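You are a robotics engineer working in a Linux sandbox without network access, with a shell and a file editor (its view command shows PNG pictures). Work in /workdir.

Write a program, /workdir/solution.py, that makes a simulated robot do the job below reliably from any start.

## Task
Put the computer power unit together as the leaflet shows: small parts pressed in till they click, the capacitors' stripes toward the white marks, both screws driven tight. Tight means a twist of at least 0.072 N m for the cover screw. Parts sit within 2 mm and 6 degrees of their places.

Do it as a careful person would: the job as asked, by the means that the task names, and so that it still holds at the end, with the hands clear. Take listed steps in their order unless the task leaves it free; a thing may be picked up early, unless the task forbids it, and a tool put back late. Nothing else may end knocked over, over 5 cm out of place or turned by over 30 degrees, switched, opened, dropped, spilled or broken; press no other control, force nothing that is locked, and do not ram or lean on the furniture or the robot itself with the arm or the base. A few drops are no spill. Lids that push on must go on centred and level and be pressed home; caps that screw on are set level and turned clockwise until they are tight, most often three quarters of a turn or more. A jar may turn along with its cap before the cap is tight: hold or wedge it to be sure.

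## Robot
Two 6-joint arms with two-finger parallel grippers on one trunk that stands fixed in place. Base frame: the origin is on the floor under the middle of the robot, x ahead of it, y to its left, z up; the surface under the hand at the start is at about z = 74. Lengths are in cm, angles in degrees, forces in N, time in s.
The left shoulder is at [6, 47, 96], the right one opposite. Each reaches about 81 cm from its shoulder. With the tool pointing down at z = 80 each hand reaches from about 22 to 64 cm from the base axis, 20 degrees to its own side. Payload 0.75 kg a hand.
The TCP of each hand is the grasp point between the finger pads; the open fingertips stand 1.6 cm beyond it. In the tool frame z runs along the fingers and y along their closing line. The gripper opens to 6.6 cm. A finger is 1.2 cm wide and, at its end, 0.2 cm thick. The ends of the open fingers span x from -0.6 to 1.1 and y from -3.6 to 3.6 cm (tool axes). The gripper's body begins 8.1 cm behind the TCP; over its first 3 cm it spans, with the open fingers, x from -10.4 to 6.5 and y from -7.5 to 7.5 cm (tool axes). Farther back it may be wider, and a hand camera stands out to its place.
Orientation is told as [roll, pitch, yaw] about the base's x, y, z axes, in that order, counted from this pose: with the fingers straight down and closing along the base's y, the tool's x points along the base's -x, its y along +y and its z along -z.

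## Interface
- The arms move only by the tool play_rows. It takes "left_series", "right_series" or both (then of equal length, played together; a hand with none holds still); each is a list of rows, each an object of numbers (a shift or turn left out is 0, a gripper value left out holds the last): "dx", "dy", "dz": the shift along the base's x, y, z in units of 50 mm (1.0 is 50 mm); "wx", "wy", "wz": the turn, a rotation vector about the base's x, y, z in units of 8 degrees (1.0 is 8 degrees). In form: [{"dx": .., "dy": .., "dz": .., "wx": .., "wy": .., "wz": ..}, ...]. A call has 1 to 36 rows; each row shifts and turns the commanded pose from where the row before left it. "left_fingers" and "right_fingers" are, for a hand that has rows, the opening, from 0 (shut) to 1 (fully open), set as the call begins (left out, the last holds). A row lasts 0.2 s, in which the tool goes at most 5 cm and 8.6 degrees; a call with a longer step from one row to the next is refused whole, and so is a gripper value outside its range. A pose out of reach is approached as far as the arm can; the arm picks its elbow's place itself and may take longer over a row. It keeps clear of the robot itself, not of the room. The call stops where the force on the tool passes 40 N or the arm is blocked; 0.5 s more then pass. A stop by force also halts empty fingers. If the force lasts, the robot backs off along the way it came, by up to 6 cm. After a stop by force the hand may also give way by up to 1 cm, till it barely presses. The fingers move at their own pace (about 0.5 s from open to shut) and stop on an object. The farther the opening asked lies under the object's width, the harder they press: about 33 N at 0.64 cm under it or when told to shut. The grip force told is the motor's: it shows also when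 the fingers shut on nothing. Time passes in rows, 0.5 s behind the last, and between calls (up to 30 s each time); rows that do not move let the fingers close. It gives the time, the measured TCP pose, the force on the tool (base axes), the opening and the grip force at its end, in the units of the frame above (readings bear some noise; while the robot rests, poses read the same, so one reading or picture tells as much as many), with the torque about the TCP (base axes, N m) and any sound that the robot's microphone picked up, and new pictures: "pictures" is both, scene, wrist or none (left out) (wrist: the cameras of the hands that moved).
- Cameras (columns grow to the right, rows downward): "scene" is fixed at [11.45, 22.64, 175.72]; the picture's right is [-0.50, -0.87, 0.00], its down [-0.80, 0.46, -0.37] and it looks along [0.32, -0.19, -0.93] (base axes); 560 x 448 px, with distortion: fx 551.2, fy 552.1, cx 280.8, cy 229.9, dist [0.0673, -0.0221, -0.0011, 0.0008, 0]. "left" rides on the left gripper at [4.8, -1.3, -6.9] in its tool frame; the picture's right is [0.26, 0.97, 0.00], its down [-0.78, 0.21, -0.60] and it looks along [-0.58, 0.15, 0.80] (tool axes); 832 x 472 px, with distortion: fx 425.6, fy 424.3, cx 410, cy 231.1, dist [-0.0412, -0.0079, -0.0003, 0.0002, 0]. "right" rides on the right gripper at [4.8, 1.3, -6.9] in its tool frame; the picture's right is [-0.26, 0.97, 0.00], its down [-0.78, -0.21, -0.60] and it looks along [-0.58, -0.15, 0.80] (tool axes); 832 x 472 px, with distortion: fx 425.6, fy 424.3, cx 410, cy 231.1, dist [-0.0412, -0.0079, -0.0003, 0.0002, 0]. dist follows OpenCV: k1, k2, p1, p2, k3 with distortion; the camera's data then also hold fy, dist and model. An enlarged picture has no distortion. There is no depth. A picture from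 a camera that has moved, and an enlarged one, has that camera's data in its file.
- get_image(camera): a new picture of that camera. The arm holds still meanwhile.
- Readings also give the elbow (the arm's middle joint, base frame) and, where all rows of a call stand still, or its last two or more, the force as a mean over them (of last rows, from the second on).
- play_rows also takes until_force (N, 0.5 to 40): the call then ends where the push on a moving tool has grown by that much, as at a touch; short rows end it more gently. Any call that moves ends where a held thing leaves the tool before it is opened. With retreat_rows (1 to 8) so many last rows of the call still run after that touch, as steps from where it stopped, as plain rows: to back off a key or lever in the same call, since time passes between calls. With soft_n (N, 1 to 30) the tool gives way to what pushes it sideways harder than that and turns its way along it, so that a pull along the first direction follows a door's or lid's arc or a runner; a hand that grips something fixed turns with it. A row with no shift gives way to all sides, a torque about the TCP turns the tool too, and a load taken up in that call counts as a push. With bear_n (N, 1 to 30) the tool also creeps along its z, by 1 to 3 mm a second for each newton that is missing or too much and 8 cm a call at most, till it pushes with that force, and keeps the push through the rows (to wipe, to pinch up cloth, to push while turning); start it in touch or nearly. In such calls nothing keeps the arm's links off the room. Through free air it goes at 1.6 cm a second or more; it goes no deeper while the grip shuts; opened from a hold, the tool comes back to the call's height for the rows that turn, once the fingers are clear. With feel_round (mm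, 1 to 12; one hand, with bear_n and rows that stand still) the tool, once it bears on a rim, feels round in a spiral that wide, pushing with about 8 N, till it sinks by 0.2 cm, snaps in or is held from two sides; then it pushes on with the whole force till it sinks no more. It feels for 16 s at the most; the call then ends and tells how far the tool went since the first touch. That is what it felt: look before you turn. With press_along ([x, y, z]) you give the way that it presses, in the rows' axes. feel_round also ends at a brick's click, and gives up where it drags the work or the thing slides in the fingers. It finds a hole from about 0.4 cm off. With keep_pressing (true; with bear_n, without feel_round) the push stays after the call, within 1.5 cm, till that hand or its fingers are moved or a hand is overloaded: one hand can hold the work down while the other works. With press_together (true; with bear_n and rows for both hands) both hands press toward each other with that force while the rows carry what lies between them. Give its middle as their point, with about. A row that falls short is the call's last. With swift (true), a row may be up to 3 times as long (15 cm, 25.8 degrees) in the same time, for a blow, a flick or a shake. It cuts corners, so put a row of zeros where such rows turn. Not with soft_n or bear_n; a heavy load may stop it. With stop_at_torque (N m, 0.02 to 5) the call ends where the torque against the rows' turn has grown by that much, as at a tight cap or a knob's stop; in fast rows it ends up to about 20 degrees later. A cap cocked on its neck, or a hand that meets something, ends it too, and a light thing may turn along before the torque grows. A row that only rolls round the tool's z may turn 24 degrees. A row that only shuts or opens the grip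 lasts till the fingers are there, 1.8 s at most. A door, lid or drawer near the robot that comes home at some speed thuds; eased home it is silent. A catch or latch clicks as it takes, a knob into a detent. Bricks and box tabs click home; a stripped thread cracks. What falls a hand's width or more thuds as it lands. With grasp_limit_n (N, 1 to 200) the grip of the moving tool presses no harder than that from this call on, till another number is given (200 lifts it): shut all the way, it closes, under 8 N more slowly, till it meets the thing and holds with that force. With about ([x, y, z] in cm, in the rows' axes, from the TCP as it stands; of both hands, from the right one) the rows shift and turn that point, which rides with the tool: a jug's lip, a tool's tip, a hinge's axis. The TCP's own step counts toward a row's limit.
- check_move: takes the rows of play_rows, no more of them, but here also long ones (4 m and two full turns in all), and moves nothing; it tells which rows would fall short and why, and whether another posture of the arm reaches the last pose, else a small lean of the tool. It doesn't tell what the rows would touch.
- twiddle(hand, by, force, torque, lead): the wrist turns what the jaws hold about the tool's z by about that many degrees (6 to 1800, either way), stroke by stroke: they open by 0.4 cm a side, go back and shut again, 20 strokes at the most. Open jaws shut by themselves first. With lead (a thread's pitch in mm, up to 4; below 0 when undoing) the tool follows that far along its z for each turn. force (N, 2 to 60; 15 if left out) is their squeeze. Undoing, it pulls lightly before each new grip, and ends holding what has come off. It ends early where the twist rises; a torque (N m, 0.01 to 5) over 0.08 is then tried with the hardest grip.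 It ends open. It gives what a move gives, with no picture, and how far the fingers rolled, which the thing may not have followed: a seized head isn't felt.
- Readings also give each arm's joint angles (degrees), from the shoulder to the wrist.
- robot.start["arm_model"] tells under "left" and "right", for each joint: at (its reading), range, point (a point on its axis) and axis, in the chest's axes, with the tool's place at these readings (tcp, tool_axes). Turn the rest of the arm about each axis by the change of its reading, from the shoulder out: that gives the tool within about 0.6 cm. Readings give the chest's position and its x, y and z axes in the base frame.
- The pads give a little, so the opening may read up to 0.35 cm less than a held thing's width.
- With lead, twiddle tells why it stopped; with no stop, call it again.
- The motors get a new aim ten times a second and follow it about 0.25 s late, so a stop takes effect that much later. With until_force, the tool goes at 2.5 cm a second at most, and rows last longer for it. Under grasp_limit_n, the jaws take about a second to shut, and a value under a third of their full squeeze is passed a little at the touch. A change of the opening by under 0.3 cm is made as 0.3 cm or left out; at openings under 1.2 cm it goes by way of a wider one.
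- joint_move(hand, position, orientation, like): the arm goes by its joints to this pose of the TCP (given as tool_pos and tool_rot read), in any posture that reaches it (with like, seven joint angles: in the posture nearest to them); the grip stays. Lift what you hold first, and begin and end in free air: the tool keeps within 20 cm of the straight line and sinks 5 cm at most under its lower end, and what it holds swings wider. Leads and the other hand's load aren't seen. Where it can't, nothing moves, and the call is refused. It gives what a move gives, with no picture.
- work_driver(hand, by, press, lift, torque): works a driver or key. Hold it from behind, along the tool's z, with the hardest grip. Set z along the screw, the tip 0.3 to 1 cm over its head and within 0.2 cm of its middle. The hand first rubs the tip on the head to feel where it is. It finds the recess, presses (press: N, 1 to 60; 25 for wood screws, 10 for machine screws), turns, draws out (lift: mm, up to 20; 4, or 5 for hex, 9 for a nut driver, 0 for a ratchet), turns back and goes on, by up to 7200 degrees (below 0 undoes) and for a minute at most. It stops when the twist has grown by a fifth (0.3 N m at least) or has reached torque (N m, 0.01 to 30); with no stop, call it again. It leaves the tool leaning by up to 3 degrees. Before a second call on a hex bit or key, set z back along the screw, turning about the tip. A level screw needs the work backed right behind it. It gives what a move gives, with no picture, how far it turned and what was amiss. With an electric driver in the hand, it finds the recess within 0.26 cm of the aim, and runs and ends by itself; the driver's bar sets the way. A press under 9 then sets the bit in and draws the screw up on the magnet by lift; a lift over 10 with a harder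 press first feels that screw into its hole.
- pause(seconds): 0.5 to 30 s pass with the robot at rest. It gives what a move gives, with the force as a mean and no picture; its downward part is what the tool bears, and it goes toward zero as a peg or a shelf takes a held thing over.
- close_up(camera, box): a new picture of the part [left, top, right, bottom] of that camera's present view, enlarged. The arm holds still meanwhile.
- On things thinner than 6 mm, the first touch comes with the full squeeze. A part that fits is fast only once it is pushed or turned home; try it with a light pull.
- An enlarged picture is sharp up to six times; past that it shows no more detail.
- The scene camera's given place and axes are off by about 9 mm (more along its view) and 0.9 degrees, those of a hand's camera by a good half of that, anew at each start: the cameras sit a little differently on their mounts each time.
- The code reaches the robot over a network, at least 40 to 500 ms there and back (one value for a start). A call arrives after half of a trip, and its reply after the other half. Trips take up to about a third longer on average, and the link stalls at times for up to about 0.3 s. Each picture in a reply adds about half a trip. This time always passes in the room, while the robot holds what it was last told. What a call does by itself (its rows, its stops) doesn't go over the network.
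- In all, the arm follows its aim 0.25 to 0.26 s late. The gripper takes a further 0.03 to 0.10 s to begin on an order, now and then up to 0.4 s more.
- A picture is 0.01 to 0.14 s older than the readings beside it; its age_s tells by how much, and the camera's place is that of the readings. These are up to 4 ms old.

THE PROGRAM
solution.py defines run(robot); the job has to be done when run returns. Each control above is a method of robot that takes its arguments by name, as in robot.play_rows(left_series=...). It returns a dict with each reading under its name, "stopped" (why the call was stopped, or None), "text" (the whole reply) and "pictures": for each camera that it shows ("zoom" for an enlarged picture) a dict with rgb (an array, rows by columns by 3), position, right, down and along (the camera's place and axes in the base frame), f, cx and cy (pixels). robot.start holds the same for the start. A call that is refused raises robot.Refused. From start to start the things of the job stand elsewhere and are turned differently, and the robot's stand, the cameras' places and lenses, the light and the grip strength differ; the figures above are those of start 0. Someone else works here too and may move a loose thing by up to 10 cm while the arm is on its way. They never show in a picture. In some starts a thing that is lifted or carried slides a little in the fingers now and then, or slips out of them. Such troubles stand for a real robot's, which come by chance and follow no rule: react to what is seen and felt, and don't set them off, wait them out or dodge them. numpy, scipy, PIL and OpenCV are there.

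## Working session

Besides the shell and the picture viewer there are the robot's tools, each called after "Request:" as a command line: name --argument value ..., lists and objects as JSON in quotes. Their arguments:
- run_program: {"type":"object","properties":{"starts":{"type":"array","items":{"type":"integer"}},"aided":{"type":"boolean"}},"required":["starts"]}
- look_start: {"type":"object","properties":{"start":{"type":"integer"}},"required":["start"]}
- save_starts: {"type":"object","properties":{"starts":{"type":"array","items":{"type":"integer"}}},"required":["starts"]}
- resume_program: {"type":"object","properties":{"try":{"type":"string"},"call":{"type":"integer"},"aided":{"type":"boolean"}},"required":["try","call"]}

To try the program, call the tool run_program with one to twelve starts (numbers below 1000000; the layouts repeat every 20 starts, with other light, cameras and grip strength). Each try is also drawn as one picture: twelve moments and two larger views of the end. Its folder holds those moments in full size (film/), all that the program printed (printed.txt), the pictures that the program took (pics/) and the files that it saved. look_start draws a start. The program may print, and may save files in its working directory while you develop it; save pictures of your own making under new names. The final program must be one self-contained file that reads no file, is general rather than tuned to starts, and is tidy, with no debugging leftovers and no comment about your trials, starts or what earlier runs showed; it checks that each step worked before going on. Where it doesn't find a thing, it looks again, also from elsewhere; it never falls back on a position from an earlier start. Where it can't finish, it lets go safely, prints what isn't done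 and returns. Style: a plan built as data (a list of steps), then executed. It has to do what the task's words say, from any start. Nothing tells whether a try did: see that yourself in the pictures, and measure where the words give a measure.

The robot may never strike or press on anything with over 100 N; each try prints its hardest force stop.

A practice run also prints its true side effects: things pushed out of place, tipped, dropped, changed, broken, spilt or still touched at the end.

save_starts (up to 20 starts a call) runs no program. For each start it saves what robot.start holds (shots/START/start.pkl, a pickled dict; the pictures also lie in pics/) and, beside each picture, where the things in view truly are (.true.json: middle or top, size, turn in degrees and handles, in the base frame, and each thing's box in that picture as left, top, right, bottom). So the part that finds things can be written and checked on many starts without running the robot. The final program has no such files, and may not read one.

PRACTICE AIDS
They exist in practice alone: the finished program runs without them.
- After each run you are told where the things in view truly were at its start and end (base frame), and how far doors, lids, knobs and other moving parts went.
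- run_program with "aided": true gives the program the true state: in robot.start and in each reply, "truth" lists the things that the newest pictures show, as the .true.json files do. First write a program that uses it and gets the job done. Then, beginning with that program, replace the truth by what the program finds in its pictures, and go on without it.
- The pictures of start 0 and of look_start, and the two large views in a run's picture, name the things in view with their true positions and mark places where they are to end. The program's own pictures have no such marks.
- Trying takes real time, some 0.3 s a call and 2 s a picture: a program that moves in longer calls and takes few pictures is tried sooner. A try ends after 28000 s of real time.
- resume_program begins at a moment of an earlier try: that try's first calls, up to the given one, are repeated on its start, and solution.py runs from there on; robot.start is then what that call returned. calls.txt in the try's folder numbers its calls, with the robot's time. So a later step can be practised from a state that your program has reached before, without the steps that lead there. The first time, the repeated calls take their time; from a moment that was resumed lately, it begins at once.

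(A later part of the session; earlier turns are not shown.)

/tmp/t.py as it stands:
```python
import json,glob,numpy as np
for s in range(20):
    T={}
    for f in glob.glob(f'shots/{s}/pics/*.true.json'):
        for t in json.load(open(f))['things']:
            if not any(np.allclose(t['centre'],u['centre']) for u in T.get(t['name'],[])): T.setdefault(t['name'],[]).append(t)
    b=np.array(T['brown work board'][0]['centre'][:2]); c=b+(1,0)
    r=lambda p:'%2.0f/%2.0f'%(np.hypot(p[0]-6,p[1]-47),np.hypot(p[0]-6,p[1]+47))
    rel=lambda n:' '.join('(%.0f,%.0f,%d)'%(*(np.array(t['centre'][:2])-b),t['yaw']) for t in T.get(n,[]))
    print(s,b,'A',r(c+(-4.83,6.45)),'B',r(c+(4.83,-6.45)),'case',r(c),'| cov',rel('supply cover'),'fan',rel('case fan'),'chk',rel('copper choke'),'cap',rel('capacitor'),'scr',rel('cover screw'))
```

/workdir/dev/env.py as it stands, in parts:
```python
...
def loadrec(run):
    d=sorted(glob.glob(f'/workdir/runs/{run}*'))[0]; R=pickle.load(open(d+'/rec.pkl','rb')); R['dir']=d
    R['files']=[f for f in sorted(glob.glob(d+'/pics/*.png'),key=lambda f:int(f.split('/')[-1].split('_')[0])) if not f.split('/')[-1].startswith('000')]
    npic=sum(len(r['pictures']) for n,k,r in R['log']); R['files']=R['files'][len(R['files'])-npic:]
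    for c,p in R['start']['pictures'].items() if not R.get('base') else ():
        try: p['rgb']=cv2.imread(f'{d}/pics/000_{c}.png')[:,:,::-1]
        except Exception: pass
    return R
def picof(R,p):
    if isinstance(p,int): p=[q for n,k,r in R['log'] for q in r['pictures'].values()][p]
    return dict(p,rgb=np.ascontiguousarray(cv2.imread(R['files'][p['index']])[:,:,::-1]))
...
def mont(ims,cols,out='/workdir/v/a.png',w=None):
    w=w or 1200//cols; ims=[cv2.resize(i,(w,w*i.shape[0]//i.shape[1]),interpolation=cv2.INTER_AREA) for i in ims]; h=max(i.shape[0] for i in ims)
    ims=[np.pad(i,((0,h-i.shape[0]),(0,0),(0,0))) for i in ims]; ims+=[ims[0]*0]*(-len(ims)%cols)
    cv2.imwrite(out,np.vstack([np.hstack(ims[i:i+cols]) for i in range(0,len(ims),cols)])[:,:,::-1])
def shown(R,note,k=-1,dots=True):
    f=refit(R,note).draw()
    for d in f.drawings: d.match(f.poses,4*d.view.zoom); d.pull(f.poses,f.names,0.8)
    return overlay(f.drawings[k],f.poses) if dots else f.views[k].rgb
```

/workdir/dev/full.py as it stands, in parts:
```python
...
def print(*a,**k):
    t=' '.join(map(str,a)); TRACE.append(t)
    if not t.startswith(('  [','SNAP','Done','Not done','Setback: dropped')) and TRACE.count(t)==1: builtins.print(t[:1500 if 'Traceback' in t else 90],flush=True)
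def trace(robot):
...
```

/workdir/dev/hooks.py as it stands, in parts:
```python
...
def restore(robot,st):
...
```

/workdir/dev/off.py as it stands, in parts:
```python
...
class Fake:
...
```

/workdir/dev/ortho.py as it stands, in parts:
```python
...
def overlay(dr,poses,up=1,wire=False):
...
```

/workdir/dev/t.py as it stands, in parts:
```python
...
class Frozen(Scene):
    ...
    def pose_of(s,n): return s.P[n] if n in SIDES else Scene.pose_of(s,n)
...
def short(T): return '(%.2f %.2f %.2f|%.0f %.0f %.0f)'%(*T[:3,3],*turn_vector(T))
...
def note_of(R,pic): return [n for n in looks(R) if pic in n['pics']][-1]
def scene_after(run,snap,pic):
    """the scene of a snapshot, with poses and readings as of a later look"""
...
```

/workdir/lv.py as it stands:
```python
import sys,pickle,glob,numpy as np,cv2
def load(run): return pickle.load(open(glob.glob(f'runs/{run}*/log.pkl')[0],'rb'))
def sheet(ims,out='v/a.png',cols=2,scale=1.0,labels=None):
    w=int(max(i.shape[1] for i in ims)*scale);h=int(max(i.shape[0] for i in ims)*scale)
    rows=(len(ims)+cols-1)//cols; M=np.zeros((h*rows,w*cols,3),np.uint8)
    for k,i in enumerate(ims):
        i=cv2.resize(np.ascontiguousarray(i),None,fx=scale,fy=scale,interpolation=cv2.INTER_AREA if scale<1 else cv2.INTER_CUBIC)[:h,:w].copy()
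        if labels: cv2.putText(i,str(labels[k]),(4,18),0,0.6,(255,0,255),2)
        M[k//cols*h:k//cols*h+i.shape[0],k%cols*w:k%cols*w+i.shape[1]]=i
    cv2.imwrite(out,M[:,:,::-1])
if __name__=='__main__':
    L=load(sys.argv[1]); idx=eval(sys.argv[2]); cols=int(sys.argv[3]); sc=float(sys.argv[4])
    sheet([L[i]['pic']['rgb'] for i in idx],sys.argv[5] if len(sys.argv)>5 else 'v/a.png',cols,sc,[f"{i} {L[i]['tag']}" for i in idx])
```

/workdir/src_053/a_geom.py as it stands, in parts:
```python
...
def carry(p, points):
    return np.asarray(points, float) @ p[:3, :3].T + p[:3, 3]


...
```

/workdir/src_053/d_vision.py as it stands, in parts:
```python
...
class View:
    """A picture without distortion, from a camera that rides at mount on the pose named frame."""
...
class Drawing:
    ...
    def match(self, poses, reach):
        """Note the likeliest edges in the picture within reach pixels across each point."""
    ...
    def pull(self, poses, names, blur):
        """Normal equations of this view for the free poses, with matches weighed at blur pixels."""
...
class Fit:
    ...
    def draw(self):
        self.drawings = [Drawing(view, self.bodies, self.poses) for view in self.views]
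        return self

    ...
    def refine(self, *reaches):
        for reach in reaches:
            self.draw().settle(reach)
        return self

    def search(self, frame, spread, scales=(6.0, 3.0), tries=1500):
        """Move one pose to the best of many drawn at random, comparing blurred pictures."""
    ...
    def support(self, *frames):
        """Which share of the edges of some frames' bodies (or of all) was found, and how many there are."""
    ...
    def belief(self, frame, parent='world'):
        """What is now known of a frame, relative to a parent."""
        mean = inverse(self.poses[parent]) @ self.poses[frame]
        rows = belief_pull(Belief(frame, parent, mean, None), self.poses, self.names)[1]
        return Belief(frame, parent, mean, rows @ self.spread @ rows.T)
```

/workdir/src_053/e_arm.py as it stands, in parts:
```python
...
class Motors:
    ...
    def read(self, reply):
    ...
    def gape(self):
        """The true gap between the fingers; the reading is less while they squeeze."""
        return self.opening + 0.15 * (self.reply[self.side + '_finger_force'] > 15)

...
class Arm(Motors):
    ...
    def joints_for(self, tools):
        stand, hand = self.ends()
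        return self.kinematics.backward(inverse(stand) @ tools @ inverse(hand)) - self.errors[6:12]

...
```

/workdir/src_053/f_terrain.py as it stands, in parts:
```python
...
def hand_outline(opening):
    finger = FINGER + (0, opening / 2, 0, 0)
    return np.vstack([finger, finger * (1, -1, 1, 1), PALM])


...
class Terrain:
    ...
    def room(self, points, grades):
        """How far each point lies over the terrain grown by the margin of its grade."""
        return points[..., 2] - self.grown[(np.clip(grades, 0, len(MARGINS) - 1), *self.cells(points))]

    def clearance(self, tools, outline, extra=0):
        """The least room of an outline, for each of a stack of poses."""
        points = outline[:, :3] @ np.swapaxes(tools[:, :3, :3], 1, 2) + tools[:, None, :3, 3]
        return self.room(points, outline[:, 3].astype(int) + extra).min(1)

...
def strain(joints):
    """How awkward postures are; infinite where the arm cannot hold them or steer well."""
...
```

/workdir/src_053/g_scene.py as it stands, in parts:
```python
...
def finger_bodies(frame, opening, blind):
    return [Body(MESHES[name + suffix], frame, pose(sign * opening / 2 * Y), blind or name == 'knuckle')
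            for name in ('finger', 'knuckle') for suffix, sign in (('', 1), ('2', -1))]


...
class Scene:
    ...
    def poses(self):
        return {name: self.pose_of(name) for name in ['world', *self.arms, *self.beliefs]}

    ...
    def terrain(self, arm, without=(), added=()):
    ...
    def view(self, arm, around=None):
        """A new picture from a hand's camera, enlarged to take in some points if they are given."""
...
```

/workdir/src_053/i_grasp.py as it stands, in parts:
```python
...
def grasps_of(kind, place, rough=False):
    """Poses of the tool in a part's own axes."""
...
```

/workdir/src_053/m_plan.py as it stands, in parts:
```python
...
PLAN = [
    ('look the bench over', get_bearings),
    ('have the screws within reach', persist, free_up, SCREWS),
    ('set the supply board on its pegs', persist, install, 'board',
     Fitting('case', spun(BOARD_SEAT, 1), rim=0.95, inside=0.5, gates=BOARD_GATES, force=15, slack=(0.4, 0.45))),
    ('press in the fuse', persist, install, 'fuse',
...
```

View /workdir/v/a.png

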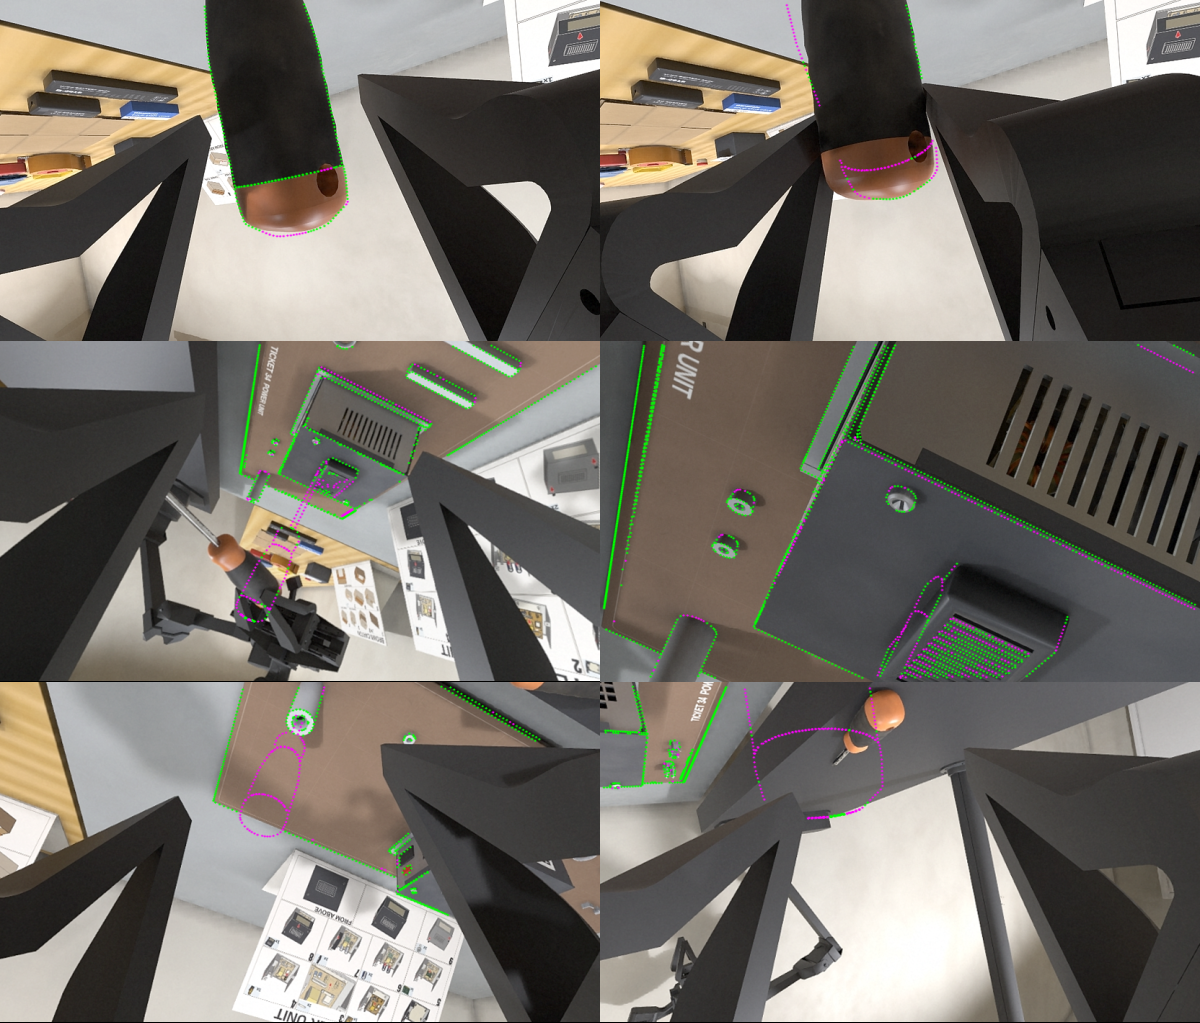

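```bash
cd /workdir && export OMP_NUM_THREADS=1 OPENBLAS_NUM_THREADS=1; cat dev/mid.py; sed -n 150,366p src/d_vision.py
```

```text
"""mid.py RUN CALL... : replays a run offline with its own code and saves the scene as it was after those calls."""
import sys,pickle,glob,os,io,contextlib
run,calls=sys.argv[1],sorted(map(int,sys.argv[2:]))
d=sorted(glob.glob(f'/workdir/runs/{run}*'))[0]
G={'__name__':'x'}; exec(compile(open(d+'/solution.py').read(),'sol','exec'),G)
exec(open('/workdir/dev/hooks.py').read(),G)
import cv2,numpy as np
R=pickle.load(open(d+'/rec.pkl','rb')); base=R.get('base',0)
files=[f for f in sorted(glob.glob(d+'/pics/*.png'),key=lambda f:int(f.split('/')[-1].split('_')[0])) if not f.split('/')[-1].startswith('000')]
files=files[len(files)-sum(len(r['pictures']) for n,k,r in R['log']):]
snap=[n for n in R['notes'] if n['tag']=='snap' and n['call']+base<=calls[0]][-1]
class Stop(BaseException): pass
class Player:
    Refused=Exception; base=0; log=[]
    def __init__(s): s.i=snap['call']; s.start=[r for c,k,r in R['log'][:s.i] if 'left_tool_pos' in r][-1]
    def note(s,tag,**k):
        if tag=='snap': s.state=k['state']
    def __getattr__(s,name):
        def call(**k):
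            if s.i+base==calls[0]:
                G['snapshot'](S,'mid'); pickle.dump(s.state,open(f'{d}/mid{calls[0]}.pkl','wb')); print('saved',calls.pop(0),S.hold and S.hold.name)
                if not calls: raise Stop
            n,kk,r=R['log'][s.i]; s.i+=1
            if n!=name: print('DIVERGED at',s.i+base,n,name); raise Stop
            return dict(r,pictures={c:dict(p,rgb=np.ascontiguousarray(cv2.imread(files[p['index']])[:,:,::-1])) for c,p in r['pictures'].items()})
        return call
P=Player(); S=G['restore'](P,snap['state'])
try: G['carry_out'](S,G['PLAN'][int(snap['name'][1:])+1:])
except Stop: pass
        paints = paint[faces]
        depths = self.depth[row[:, 1:3], column[:, 1:3]]
        stepped = np.abs(depths[:, 0] - depths[:, 1]) > 0.4
        keep = ((depths.max(1) > local[:, 2] * (1 - 2.5 / view.f) - 0.04)
                & (owner[faces[:, 1:3]] == body[:, None]).any(1) & ~self.hidden[row, column].any(1)
                & (paints[:, 0] == paints[:, 1]) & (paints[:, 2] == paints[:, 3])
                & ((strength > 0.08) | stepped))
        unlike = paints[:, 1] != paints[:, 2]
        sure = PAINT_SURE[paints[:, 1:3]].all(1)
        alike = (paints == list(PAINTS).index('slit')).any(1)
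        self.trust = np.select([alike, unlike & sure, unlike], [0.12, 1.0, 0.7], 0.35)[keep]
        self.signed = (sure & (strength > np.where(unlike, 0.15, 0.25)))[keep]
        self.contrast = (np.where(strength[:, None] > 0.08, contrast, X) / np.maximum(strength, 0.08)[:, None])[keep]
        self.contrast /= np.linalg.norm(self.contrast, axis=1, keepdims=True)
        self.body, self.edge, self.part, self.normal = body[keep], edge[keep], part[keep], normal[keep]
        self.frames = np.array([b.frame for b in bodies])[self.body]
        self.anchored = local[keep]
        for frame in set(self.frames):
            mine = self.frames == frame
            self.anchored[mine] = carry(inverse(to_camera @ poses[frame]), self.anchored[mine])
        self.targets = self.scores = self.fit = None

    def sample(self, index, points, triangles, spacing):
        mesh, view = self.bodies[index].mesh, self.view
        facing = np.einsum('ij,ij->i', np.cross(triangles[:, 1], triangles[:, 2]), triangles[:, 0]) < 0
        sides = facing[mesh.sides]
        edges = np.flatnonzero(np.where(mesh.sharp, sides.any(1), sides[:, 0] != sides[:, 1]))
        a, b = points[mesh.edges[edges, 0]], points[mesh.edges[edges, 1]]
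        length = np.linalg.norm(view.pixels(a) - view.pixels(b), axis=1) / spacing
        counts = np.minimum(np.floor(length + (edges * 0.618) % 1), 600).astype(int)
        step, run = ranges(np.zeros(len(edges), int), counts)
        part = (step + 0.5) / counts[run]
        local = a[run] + part[:, None] * (b - a)[run]
        keep = (local[:, 2] > 1.0) & view.holds(view.pixels(local), 5)
        direction = (b - a) / np.maximum(np.linalg.norm(b - a, axis=1, keepdims=True), 1e-9)
        return np.full(keep.sum(), index), edges[run][keep], part[keep], local[keep], direction[run][keep]

    def image(self):
        return self.face_rgb[self.face]

    def locate(self, poses):
        """The edge points in the world, in the camera's axes and in the picture."""
        world = np.empty_like(self.anchored)
        for frame in set(self.frames):
            mine = self.frames == frame
            world[mine] = carry(poses[frame], self.anchored[mine])
        local = carry(inverse(self.view.camera(poses)), world)
        return world, local, self.view.pixels(local)

    def share(self, frame):
        """For each point: 1 if it rides on the frame, -1 if the camera does, 0 if both or neither."""
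        return (self.frames == frame).astype(float) - (self.view.frame == frame)

    def drift(self, poses, local):
        """How each point moves in the picture for a shift in the world."""
        axes = self.view.camera(poses)[:3, :3].T
        return (axes[:2] - (local[:, :2] / local[:, 2:])[:, :, None] * axes[2]) * (self.view.f / local[:, 2])[:, None, None]

    def match(self, poses, reach):
        """Note the likeliest edges in the picture within reach pixels across each point."""
        at = self.locate(poses)[2]
        steps = np.arange(-int(reach) - 2, int(reach) + 3)
        line = at[:, None] + self.normal[:, None] * steps[:, None]
        along = 1.6 * self.normal[:, None, ::-1] * (1, -1)
        profile = look_up(self.view.tones, np.stack([line - along, line, line + along])).mean(0)
        change = profile[:, 2:] - profile[:, :-2]
        size = np.linalg.norm(change, axis=2)
        agreed = np.einsum('ijk,ik->ij', change, self.contrast)
        response = np.where(self.signed[:, None], agreed - 0.3 * np.sqrt(np.maximum(size**2 - agreed**2, 0)), size)
        before, here, after = response[:, :-2], response[:, 1:-1], response[:, 2:]
        peaks = np.where((here >= before) & (here > after), here - np.where(self.signed, 0.015, 0.03)[:, None], 0)
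        best = np.argsort(-peaks, axis=1)[:, :4]
        before, here, after, peaks = (np.take_along_axis(v, best, 1) for v in (before, here, after, peaks))
        offset = steps[2:-2][best] + np.clip((after - before) / np.maximum(2 * (2 * here - before - after), 1e-6), -0.5, 0.5)
        self.targets = np.einsum('ij,ij->i', at, self.normal)[:, None] + offset
        peaks = np.maximum(peaks, 0) * self.view.holds(at, 2)[:, None]
        self.scores = peaks / (peaks + 0.08)

    def pull(self, poses, names, blur):
        """Normal equations of this view for the free poses, with matches weighed at blur pixels."""
        world, local, at = self.locate(poses)
        misses = self.targets - np.einsum('ij,ij->i', at, self.normal)[:, None]
        width = np.hypot(blur * self.view.zoom, 0.015 * self.view.f / local[:, 2])
        shares = self.scores**2 * np.exp(-0.5 * (misses / width[:, None])**2)
        total = shares.sum(1)
        self.fit = total / (total + 0.06)
        self.miss = (shares * misses).sum(1) / np.maximum(total, 1e-12)
        weight = self.trust * self.fit
        crowd = np.bincount(self.body, weight, len(self.bodies))[self.body]
        self.weight = 0.25 * weight / (1.0 + crowd / 60.0) / width**2
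        across = np.einsum('ij,ijk->ik', self.normal, self.drift(poses, local))
        rows = np.hstack([self.share(name)[:, None] * np.c_[across, np.radians(np.cross(world - poses[name][:3, 3], across))]
                          for name in names])
        return rows.T @ (rows * self.weight[:, None]), rows.T @ (self.weight * self.miss)


def belief_pull(belief, poses, names):
    """The miss of a belief and its change with each free pose, in the parent's axes."""
    parent, child = poses[belief.parent], poses[belief.frame]
    axes = both(parent).T
    rows = np.zeros((6, 6 * len(names)))
    for k, name in enumerate(names):
        if name == belief.frame:
            rows[:, 6 * k:6 * k + 6] = axes
        elif name == belief.parent:
            rows[:, 6 * k:6 * k + 6] = -axes @ lever(child[:3, 3] - parent[:3, 3])
    return axes @ gap(child, parent @ belief.mean), rows


class Fit:
    """Poses that best explain some views, given beliefs about the free ones."""

    def __init__(self, views, bodies, poses, beliefs):
        self.views, self.bodies, self.poses, self.beliefs = views, bodies, dict(poses), beliefs
        self.names = list(dict.fromkeys(belief.frame for belief in beliefs))
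        self.drawings, self.spread = [], None

    def draw(self):
        self.drawings = [Drawing(view, self.bodies, self.poses) for view in self.views]
        return self

    def equations(self, blur=None):
        matrix, vector = np.zeros((6 * len(self.names),) * 2), np.zeros(6 * len(self.names))
        for belief in self.beliefs:
            miss, rows = belief_pull(belief, self.poses, self.names)
            weighed = rows.T @ np.linalg.inv(belief.spread)
            matrix, vector = matrix + weighed @ rows, vector + weighed @ miss
        for drawing in self.drawings if blur else ():
            more = drawing.pull(self.poses, self.names, blur)
            matrix, vector = matrix + more[0], vector + more[1]
        return matrix, vector

    def move(self, step):
        for name, part in zip(self.names, step.reshape(-1, 6)):
            self.poses[name] = nudged(self.poses[name], part)

    def carry_along(self, frame, moved):
        """Put a frame at a new pose, together with the frames that rest on it."""
        change = moved @ inverse(self.poses[frame])
        for name in self.riders(frame):
            self.poses[name] = change @ self.poses[name]

    def riders(self, frame):
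        return [frame] + [name for b in self.beliefs if b.parent == frame for name in self.riders(b.frame)]

    def settle(self, reach, finest=0.8):
        for drawing in self.drawings:
            drawing.match(self.poses, reach * drawing.view.zoom)
        for blur in np.geomspace(max(reach / 2.5, finest), max(finest, reach / 10), 8):
            matrix, vector = self.equations(blur)
            self.move(np.linalg.solve(matrix, vector))
        self.spread = np.linalg.inv(matrix)
        return self

    def refine(self, *reaches):
        for reach in reaches:
            self.draw().settle(reach)
        return self

    def search(self, frame, spread, scales=(6.0, 3.0), tries=1500):
        """Move one pose to the best of many drawn at random, comparing blurred pictures."""
        random = np.random.default_rng(0)
        for scale in scales:
            probes = [self.probe(drawing, frame, scale) for drawing in self.draw().drawings]
            probes = [probe for probe in probes if len(probe[1])]
            if not probes:
                break
            weights = np.linalg.inv(spread)
            steps = random.multivariate_normal(np.zeros(6), spread, tries)
            steps[0] = 0
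            for shrink in (0.3, 0.15, 0.07, 0.0):
                score = sum(self.likeness(steps, *probe) for probe in probes) / len(probes)
                score -= 0.002 * np.einsum('ij,jk,ik->i', steps, weights, steps)
                best = steps[np.argsort(-score)[:20]]
                steps = np.vstack([best, np.repeat(best, tries // 40, 0)])
                steps[20:] += shrink * random.multivariate_normal(np.zeros(6), spread, len(steps) - 20)
            self.carry_along(frame, nudged(self.poses[frame], best[0]))
            spread = spread * 0.16
        return self

    def probe(self, drawing, frame, scale):
        def slopes(image):
            soft = cv2.GaussianBlur(cv2.resize(image, None, fx=0.5, fy=0.5, interpolation=cv2.INTER_AREA), (0, 0), scale / 2)
            slope = np.dstack([cv2.Sobel(soft, cv2.CV_32F, 1, 0), cv2.Sobel(soft, cv2.CV_32F, 0, 1)]) * scale / 8
            return slope / (np.linalg.norm(slope, axis=2, keepdims=True) + 0.06)

        world, local, at = drawing.locate(self.poses)
        share = sum(drawing.share(name) for name in self.riders(frame))
        drift = drawing.drift(self.poses, local) * share[:, None, None]
        motion = np.concatenate([drift, np.radians(np.cross((world - self.poses[frame][:3, 3])[:, None], drift))], 2)
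        moving = np.flatnonzero((share != 0) & drawing.view.holds(at, 2))
        moving = moving[::max(1, len(moving) // 400)]
        expected = slopes(tones(drawing.image()))[tuple((at[moving, ::-1] / 2).astype(int).T)]
        seen = np.pad(slopes(drawing.view.tones), ((1, 1), (1, 1), (0, 0)))
        return seen, at[moving], motion[moving], expected * drawing.trust[moving, None]

    @staticmethod
    def likeness(steps, seen, at, motion, expected):
        moved = (at.ravel() + steps @ motion.reshape(-1, 6).T).reshape(len(steps), -1, 2) / 2 + 1.25
        column = np.clip(moved[..., 0], 0, seen.shape[1] - 1).astype(int)
        row = np.clip(moved[..., 1], 0, seen.shape[0] - 1).astype(int)
        return np.einsum('ijk,jk->i', seen[row, column], expected) / max(np.square(expected).sum(), 1e-6)

    def support(self, *frames):
        """Which share of the edges of some frames' bodies (or of all) was found, and how many there are."""
        found = count = 0.0
        for drawing in self.drawings:
            mine = np.isin(drawing.frames, frames, invert=not frames)
            found += (drawing.trust * drawing.fit)[mine].sum()
            count += drawing.trust[mine].sum()
        return found / max(count, 1.0), count

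    def belief(self, frame, parent='world'):
        """What is now known of a frame, relative to a parent."""
        mean = inverse(self.poses[parent]) @ self.poses[frame]
        rows = belief_pull(Belief(frame, parent, mean, None), self.poses, self.names)[1]
        return Belief(frame, parent, mean, rows @ self.spread @ rows.T)
```

```bash
cd /workdir && export OMP_NUM_THREADS=1 OPENBLAS_NUM_THREADS=1; python3 dev/mid.py 053_start87 1277 ; cat dev/hooks.py | cut -c1-250; cat dev/rec.py | cut -c1-250; cat dev/env.py | head -20 | cut -c1-250
```

```text
saved 1277 driver
def instrument(robot):
    old=Scene.adopt
    def adopt(S,arm,fit):
        robot.note('look',side=arm.side,poses=fit.poses,before=S.poses(),mount=arm.mount,gape=arm.gape(),pics=[v.index for v in fit.views],support={n:fit.support(n) for n in fit.poses},parents={n:b.parent for n,b in S.beliefs.items()})
        old(S,arm,fit)
    Scene.adopt=adopt
    init=View.__init__
    def vinit(v,picture,*a,**k): init(v,picture,*a,**k); v.index=picture.get('index')
    View.__init__=vinit
def snapshot(S,tag):
    st=dict(beliefs={n:tuple(b) for n,b in S.beliefs.items()},extra={k:v for k,v in vars(S).items() if k not in('robot','arms','beliefs','hold')},
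            hold={k:(tuple(v) if k=='grasp' else v) for k,v in vars(S.hold).items() if k not in ('scene','arm','helper')} if S.hold else None,
            held=(type(S.hold).__name__,S.hold.arm.side) if S.hold else None,
            arms={s:{k:v for k,v in vars(a).items() if k not in('robot','kinematics','reply')} for s,a in S.arms.items()},
            wide={s:{k:v for k,v in S.robot.start['pictures'][s].items() if k!='rgb'} for s in S.arms})
    S.robot.note('snap',name=tag,state=st); print('SNAP',tag,'call',len(S.robot.log)+S.robot.base)
def restore(robot,st):
    robot.start=dict(robot.start); robot.start['pictures']={s:dict(p,rgb=np.zeros((472,832,3),np.uint8)) for s,p in st['wide'].items()}
    S=Scene(robot); S.beliefs={n:Belief(*b) for n,b in st['beliefs'].items()}; vars(S).update(st['extra'])
    if st.get('hold'):
        cls,side=st.get('held',('Driver','right')); cls=globals()[cls]
        S.hold=cls.__new__(cls); vars(S.hold).update({k:(Grasp(*v) if k=='grasp' else v) for k,v in st['hold'].items()},scene=S,arm=S.arms[side],helper=S.arms['left'])
    for s,a in S.arms.items():
        vars(a).update(st['arms'][s])
        if 'told_mount' not in st['arms'][s]: a.told_mount=TOLD0[s]
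        a.crept(a.read,robot.start)
    return S
Recorder.base=0
TOLD0={s:np.array(m) for s,m in {'left': [[0.25665787185464833, -0.7741103248157537, -0.578688121382054, 4.804037574830012], [0.9665022860761922, 0.20572887299101522, 0.1534567099456418, -1.2480795429292542], [0.00026043144404004664, -0.5986892648373
import pickle,time,traceback,copy
np.set_printoptions(precision=2,suppress=True,linewidth=200)
class Recorder:
    def __init__(s,robot):
        s.robot=robot; s.start=robot.start; s.Refused=robot.Refused; s.log=[]; s.notes=[]; s.npic=0; s.t0=time.time(); s.inside=0
    def __getattr__(s,name):
        if name.startswith('__'): raise AttributeError(name)
        def call(**k):
            t=time.time(); r=getattr(s.robot,name)(**k); s.inside+=time.time()-t
            for p in (r.get('pictures') or {}).values(): p['index']=s.npic; s.npic+=1
            s.log.append((name,k,slim(r))); return r
        return call
    def note(s,tag,**k): s.notes.append(dict(tag=tag,call=len(s.log),**copy.deepcopy(k)))
    def save(s):
        pickle.dump(dict(base=s.base,start=slim(s.start),log=s.log,notes=s.notes),open('rec.pkl','wb'))
        print('calls',len(s.log),'pics',s.npic,'real %.0f s, robot %.0f s'%(time.time()-s.t0,s.inside))
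def slim(r):
    r=dict(r); r['pictures']={c:{k:v for k,v in p.items() if k!='rgb'} for c,p in (r.get('pictures') or {}).items()}; return r
import sys,glob,pickle,time
for _f in sorted(glob.glob('/workdir/src/*.py')): exec(compile(open(_f).read(),_f,'exec'))
exec(open('/workdir/dev/ortho.py').read())
sys.path.insert(0,'/workdir')
from lv import load,sheet
np.set_printoptions(precision=2,suppress=True,linewidth=200)
def campose(p,W): return pose(p['position']-np.array(W),Rotation.from_matrix(np.c_[p['right'],p['down'],p['along']]).as_matrix())
def readpose(r,h): return pose(r[h+'_tool_pos'],Rotation.from_euler('xyz',r[h+'_tool_rot'],degrees=True).as_matrix()@DOWN)
def loadrec(run):
    d=sorted(glob.glob(f'/workdir/runs/{run}*'))[0]; R=pickle.load(open(d+'/rec.pkl','rb')); R['dir']=d
    R['files']=[f for f in sorted(glob.glob(d+'/pics/*.png'),key=lambda f:int(f.split('/')[-1].split('_')[0])) if not f.split('/')[-1].startswith('000')]
    npic=sum(len(r['pictures']) for n,k,r in R['log']); R['files']=R['files'][len(R['files'])-npic:]
    for c,p in R['start']['pictures'].items() if not R.get('base') else ():
        try: p['rgb']=cv2.imread(f'{d}/pics/000_{c}.png')[:,:,::-1]
        except Exception: pass
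    return R
def picof(R,p):
    if isinstance(p,int): p=[q for n,k,r in R['log'] for q in r['pictures'].values()][p]
    return dict(p,rgb=np.ascontiguousarray(cv2.imread(R['files'][p['index']])[:,:,::-1]))
def refit(R,note,S=None):
```

```bash
cd /workdir && export OMP_NUM_THREADS=1 OPENBLAS_NUM_THREADS=1; rm -f v/a.png; cat >> dev/t.py <<'E'
def scene_mid(run,call):
    R=loadrec(run); st=pickle.load(open(R['dir']+'/mid%d.pkl'%call,'rb'))
    rep=[r for c,k,r in R['log'][:call-R.get('base',0)] if 'left_tool_pos' in r][-1]
    return R,restore(Fake({'start':rep}),st)
E
cat > /tmp/a.py <<'E'
exec(open('/workdir/dev/t.py').read())
R,S=scene_mid('053_start87',1277)
arm=S.arms['right']
print(short(S.pose_of('driver')), np.sqrt(np.diag(S.beliefs['driver'].spread)), np.sqrt(np.diag(arm.belief().spread)))
v=View(picof(R,293),'right',arm.mount,finger_bodies('right',arm.gape(),True)); print(v.zoom)
fit=S.fit(arm,[v]); ims=[]
fit.draw()
for d in fit.drawings: d.match(fit.poses,4*d.view.zoom); d.pull(fit.poses,fit.names,0.8)
ims.append(overlay(fit.drawings[0],fit.poses))
for r in (10,6,4):
    fit.refine(r); print(r,fit.support('driver'),short(fit.poses['driver'])); ims.append(overlay(fit.drawings[0],fit.poses))
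mont(ims,2)
E
python3 /tmp/a.py; grep -h "picked driver" -B1 runs/0[45]*/trace.txt | grep look | awk '{print $7,$8,$9,$10,$11,$12,$13,$14}' | sort -k2 | head -20
```

```text
(-9.38 -31.56 2.78|-1 2 0) [0.51 0.2  0.68 0.69 2.97 0.69] [0.06 0.06 0.05 0.21 0.21 0.21]
0.9594115843762228
10 (np.float64(0.12917943022779024), np.float64(159.5)) (-10.47 -31.12 2.77|0 6 -0)
6 (np.float64(0.14714389226843932), np.float64(156.9)) (-10.38 -31.23 2.78|-0 6 -0)
4 (np.float64(0.14760589183303177), np.float64(159.29999999999998)) (-10.31 -31.28 2.79|-0 5 -0)
driver 0.17/192 (-10.69 -31.66 2.63|-1 3 1) ray
driver 0.17/196 (-10.36 -31.25 2.88|0 3 1) ray
driver 0.27/120 (-17.07 -28.27 2.60|10 27 1) ray
driver 0.53/179 (-10.08 -31.66 3.26|-3 -2 -4) ray
driver 0.54/195 (-9.90 -31.70 2.63|-3 -0 2) ray
driver 0.58/201 (-10.28 -31.41 2.69|-1 2 0) ray
driver 0.62/187 (-10.43 -31.58 2.80|-3 0 2) ray
driver 0.64/213 (-10.00 -31.18 2.64|-0 2 1) ray
driver 0.65/202 (-10.24 -31.50 2.64|-3 -1 1) ray
driver 0.65/211 (-10.16 -30.98 2.71|-0 2 1) ray
driver 0.66/173 (-10.70 -31.39 3.23|-2 4 -3) ray
driver 0.66/193 (-10.54 -30.99 2.71|0 2 -0) ray
driver 0.66/204 (-10.53 -31.39 3.02|-3 2 0) ray
driver 0.67/193 (-10.06 -31.09 2.77|-0 2 -0) ray
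driver 0.68/182 (-9.99 -30.93 2.44|1 -2 2) ray
driver 0.68/183 (-10.22 -31.00 2.72|-0 2 -1) ray
driver 0.68/183 (-10.45 -31.46 2.84|1 -0 1) ray
driver 0.68/187 (-9.91 -31.01 2.79|2 -3 3) ray
driver 0.68/211 (-10.15 -31.07 2.74|-1 2 1) ray
driver 0.69/173 (-9.94 -31.32 2.64|-1 0 0) ray
```

View /workdir/v/a.png

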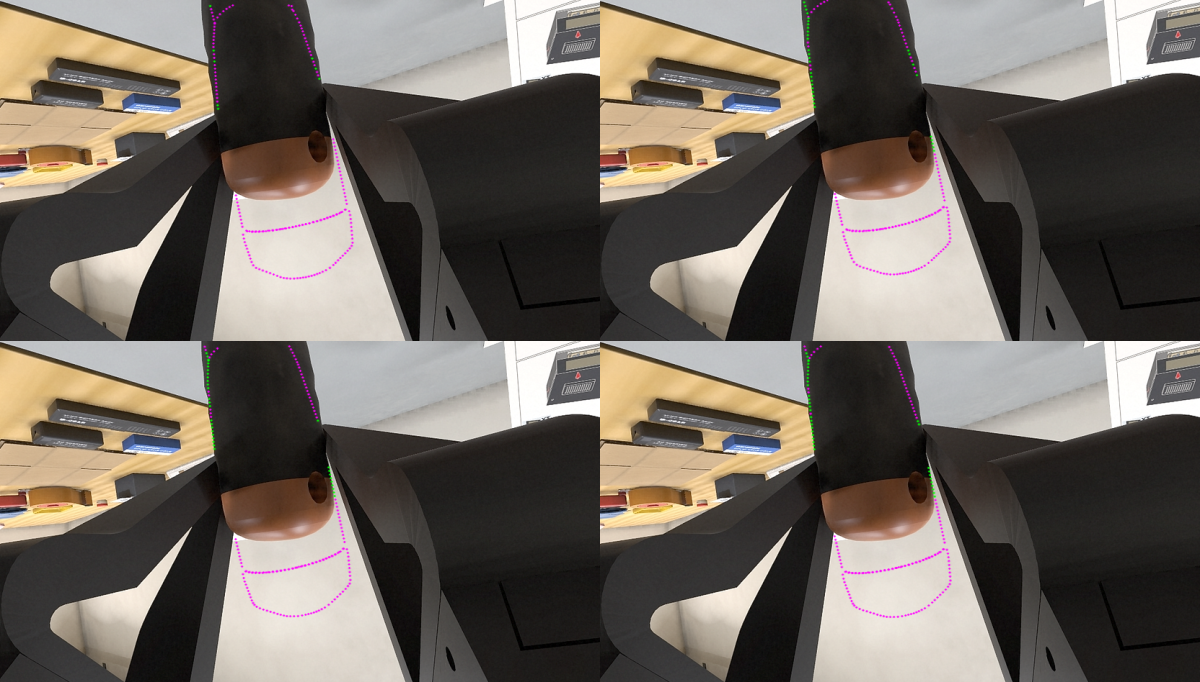

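```bash
cd /workdir && export OMP_NUM_THREADS=1 OPENBLAS_NUM_THREADS=1; cat > dev/slips.py <<'E'
import glob,re
tot=0
for f in sorted(glob.glob('/workdir/runs/0[3-9]*/trace.txt')):
    L=open(f).read().split('\n'); held=None; at=0; n=0
    for i,l in enumerate(L):
        m=re.search(r'\[(\d+) t(\d+)\]',l)
        if not m: continue
        c,t=int(m[1]),int(m[2])
        if 'PLAN ' in l or 'FETCH' in l: held=re.search(r'(?:PLAN|FETCH) (\D+\d?) (left|right)',l)[1]; at=None; last='plan'
        if 'picked' in l: held=re.search(r'picked (.*) opening',l)[1]; at=t; n+=1; last='picked'
        if 'travel' in l: last='travel'
        if 'touch left' in l: last='touch'
        if 'left the tool' in l or re.search('has slipped',L[i+1]) : print(f.split('/')[3],held,'call',c,'since pick',at and t-at,last,'|',L[i+1][:60] if L[i+1].startswith('Set') else '')
    tot+=n
print(tot)
E
python3 dev/slips.py; grep -h -A12 "driver 0.17/" runs/0[45]*/trace.txt | grep -E "look|Setback" | cut -c1-100
```

```text
039_start24 screw 1 call 866 since pick 300 travel | 
039_start24 screw 1 call 906 since pick 412 travel | 
039_start26 capacitor 1 call 374 since pick 9 picked | Setback: the right hand was stopped on its way.
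039_start26 screw 2 call 1320 since pick 414 travel | 
039_start27 screw 1 call 816 since pick 276 travel | 
039_start27 screw 1 call 843 since pick 344 travel | 
039_start27 screw 1 call 862 since pick 389 travel | 
039_start29 screw 1 call 925 since pick 336 travel | 
039_start30 screw 1 call 830 since pick 384 travel | 
039_start31 screw 2 call 1046 since pick 354 travel | 
043_start32 screw 2 call 1453 since pick 529 travel | 
043_start32 screw 2 call 1498 since pick 620 travel | 
043_start33 driver call 1655 since pick 139 travel | Setback: the driver has slipped.
043_start33 driver call 1661 since pick 159 travel | Setback: the driver has slipped.
043_start33 driver call 1667 since pick 180 travel | Setback: the driver has slipped.
043_start33 driver call 1673 since pick 201 travel | Setback: the driver has slipped.
043_start33 driver call 1679 since pick 221 travel | Setback: the driver has slipped.
043_start33 driver call 1685 since pick 242 travel | Setback: the driver has slipped.
043_start33 driver call 1691 since pick 263 travel | Setback: the driver has slipped.
043_start33 driver call 1697 since pick 283 travel | Setback: the driver has slipped.
043_start34 choke call 299 since pick None travel | Setback: the choke does not come up.
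043_start34 screw 1 call 1110 since pick 420 travel | 
043_start34 screw 2 call 1303 since pick 309 travel | 
043_start39 choke call 275 since pick 4 picked | Setback: the left hand was stopped on its way.
043_start39 screw 1 call 969 since pick 361 travel | 
043_start39 screw 1 call 975 since pick 380 travel | 
043_start40 screw 2 call 84 since pick None travel | Setback: the screw 2 does not come up.
043_start40 screw 1 call 990 since pick 403 travel | 
043_start41 screw 1 call 998 since pick 286 travel | 
043_start41 screw 1 call 1018 since pick 342 travel | 
043_start43 screw 2 call 1367 since pick 345 travel | 
044_start44 screw 1 call 896 since pick 365 travel | 
044_start44 screw 2 call 1201 since pick 496 travel | 
044_start45 board call 80 since pick None travel | Setback: the board does not come up.
044_start47 screw 1 call 1036 since pick 504 travel | 
044_start47 screw 2 call 1243 since pick 410 travel | 
044_start48 choke call 226 since pick 7 travel | Setback: the choke has slipped.
044_start52 screw 2 call 1514 since pick 416 travel | 
044_start53 board call 87 since pick 4 picked | Setback: the left hand was stopped on its way.
044_start54 screw 1 call 1097 since pick 516 travel | 
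045_start21 fuse call 277 since pick None travel | Setback: the fuse does not come up.
045_start21 choke call 454 since pick 3 picked | Setback: the left hand was stopped on its way.
045_start29 fuse call 216 since pick None travel | Setback: the fuse does not come up.
046_start64 cover call 772 since pick 2 picked | Setback: the right hand was stopped on its way.
046_start65 board call 82 since pick None travel | Setback: the board does not come up.
048_start66 None call 1173 since pick 0 travel | 
049_start70 screw 2 call 1169 since pick 312 travel | 
049_start70 screw 2 call 1191 since pick 373 travel | 
049_start70 screw 2 call 1211 since pick 430 travel | 
049_start71 card call 494 since pick None travel | Setback: the card does not come up.
049_start73 screw 2 call 1165 since pick 293 travel | 
049_start73 screw 2 call 1201 since pick 392 travel | 
049_start74 capacitor 2 call 635 since pick None travel | Setback: the capacitor 2 does not come up.
049_start76 screw 2 call 1159 since pick 333 travel | 
049_start78 screw 2 call 1356 since pick 475 travel | 
053_start80 screw 1 call 953 since pick 318 travel | 
053_start80 screw 1 call 967 since pick 357 travel | 
053_start80 screw 2 call 1028 since pick None travel | Setback: the screw 2 does not come up.
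053_start80 screw 2 call 1326 since pick 509 travel | 
053_start80 screw 2 call 1359 since pick 581 travel | 
053_start81 screw 1 call 783 since pick 250 travel | 
053_start82 cover call 880 since pick 39 travel | 
053_start82 cover call 882 since pick 44 travel | Setback: the cover has slipped.
053_start85 fan call 610 since pick None travel | Setback: the fan does not come up.
053_start85 fan call 731 since pick 128 touch | Setback: the right hand was stopped short of its goal.
053_start87 driver call 1302 since pick 56 travel | Setback: the right hand was stopped on its way.
053_start88 screw 1 call 1016 since pick 306 travel | 
053_start91 screw 2 call 1074 since pick 440 travel | 
053_start92 screw 1 call 1035 since pick 508 travel | 
1329
  [1367 t2590] look rz reg 0.00/0 driver 0.17/192 (-10.69 -31.66 2.63|-1 3 1) ray [ 0.23 -0.38 -0.9 
  [1397 t2638] look lwz reg 0.81/1568 driver 0.68/204 (-5.49 7.78 9.66|4 -3 152) ray [-0.05 -0.61 -0
  [1401 t2646] look lwz reg 0.82/1517 driver 0.73/171 (-5.56 7.11 8.96|5 -4 152) ray [ 0.52 -0.31 -0
  [1413 t2665] look lz reg 0.82/836 driver 0.89/81 (-5.01 6.63 9.53|1 0 150) ray [ 0.53 -0.33 -0.78]
  [1418 t2671] look lz reg 0.82/840 driver 0.90/84 (-4.89 6.44 8.98|0 1 151) ray [ 0.53 -0.33 -0.78]
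  [1421 t2675] look lz reg 0.82/824 driver 0.89/84 (-4.96 6.60 8.91|0 1 151) ray [ 0.53 -0.32 -0.79]
  [1277 t2659] look rz reg 0.00/0 driver 0.17/196 (-10.36 -31.25 2.88|0 3 1) ray [-0.51  0.18 -0.84]
  [1298 t2693] look lwz reg 0.80/1466 driver 0.56/159 (5.91 -7.42 9.68|-3 -4 -35) ray [ 0.09 -0.88 -
  [1302 t2700] look lwz reg 0.82/1112 driver 0.48/147 (5.90 -7.93 9.67|-3 -4 -35) ray [ 0.45 -0.48 -
  [1310 t2712] look lz reg 0.84/602 driver 0.49/80 (4.77 -6.62 9.24|-0 1 -35) ray [ 0.42 -0.45 -0.78
  [1314 t2717] look lz reg 0.84/636 driver 0.61/77 (4.80 -6.57 9.31|0 1 -35) ray [ 0.42 -0.45 -0.78]
  [1317 t2721] look lz reg 0.84/618 driver 0.49/76 (4.75 -6.13 9.14|1 1 -35) ray [ 0.42 -0.44 -0.79]
```

```bash
cd /workdir && export OMP_NUM_THREADS=1 OPENBLAS_NUM_THREADS=1; rm -f v/a.png; cat > /tmp/a.py <<'E'
exec(open('/workdir/dev/t.py').read())
R,S=scene_after('053_start84','s5',112)
here=S.pose_of('capacitor 1'); print(short(here),here[:3,2])
G=grasps_of('capacitor',here)+grasps_of('capacitor',here,True); print(len(G))
for side,arm in S.arms.items():
    T=S.terrain(arm); tools=here@np.array([g.tool for g in G])
    leans=np.degrees(np.arccos(np.clip(-tools[:,2,2],-1,1)))
    ok=(leans<65)&(np.abs(tools[:,2,1])<0.4)
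    j=arm.joints_for(tools); st=np.isfinite(strain(j)); st2=np.isfinite(strain(arm.joints_for(tools+3*np.outer(np.r_[Z,0],(0,0,0,1)))))
    fine=np.flatnonzero(ok&st&st2); print(side,ok.sum(),(ok&st).sum(),len(fine))
    cl=np.array([T.clearance(tools[k:k+1],hand_outline(G[k].span+0.7),-1)[0] for k in fine])
    for k in np.argsort(-cl)[:4]:
        g=G[fine[k]]; o=hand_outline(g.span+0.7); p=carry(tools[fine[k]],o[:,:3]); r=T.room(p,o[:,3].astype(int)-1); m=np.argmin(r)
        print('  ',cl[k].round(2),short(tools[fine[k]]),g.point,g.span,'worst',o[m],p[m])
n=note_of(R,112); mont([shown(R,n,0),shown(R,n,1)],2)
E
python3 /tmp/a.py
```

```text
(9.71 -10.53 1.11|-70 -77 -87) [ 0.17  0.98 -0.01]
24368
left 24040 2352 2349
   -1.41 (10.13 -6.50 2.22|106 78 -39) [0. 0. 3.] 2.154619259685394 worst [-1.17 -2.8  -1.2   1.  ] [ 7.1  -5.72  3.15]
   -1.5 (10.13 -6.62 2.13|106 78 -39) [0. 0. 3.] 2.154619259685394 worst [-1.17 -2.8  -1.2   1.  ] [ 7.1  -5.84  3.07]
   -1.74 (10.30 -6.28 1.67|82 -111 57) [0. 0. 3.] 2.154619259685394 worst [ 1.45  2.8  -1.2   1.  ] [ 7.19 -5.66  2.82]
   -1.83 (10.30 -6.40 1.58|82 -111 57) [0. 0. 3.] 2.154619259685394 worst [ 1.45  2.8  -1.2   1.  ] [ 7.2  -5.78  2.73]
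right 24040 6643 6540
   -1.89 (9.74 -10.33 2.52|-130 -109 -17) [0.  0.  0.9] 2.154619259685394 worst [-2.8   1.98 -4.5   2.  ] [ 11.02 -14.48   6.14]
   -1.94 (9.60 -10.11 2.59|136 115 16) [0.  0.  0.9] 2.154619259685394 worst [-2.8  -4.63 -4.5   2.  ] [  4.   -12.54   6.09]
   -1.96 (9.66 -10.14 2.59|-128 -125 -16) [0.  0.  0.9] 2.409497877601166 worst [-2.8  -4.75 -4.5   2.  ] [  4.33 -13.32   6.07]
   -2.02 (9.84 -9.76 2.68|-108 129 14) [0.  0.  0.9] 2.154619259685394 worst [ 6.5  2.6 -6.9  3. ] [  5.89 -17.25   7.66]
```

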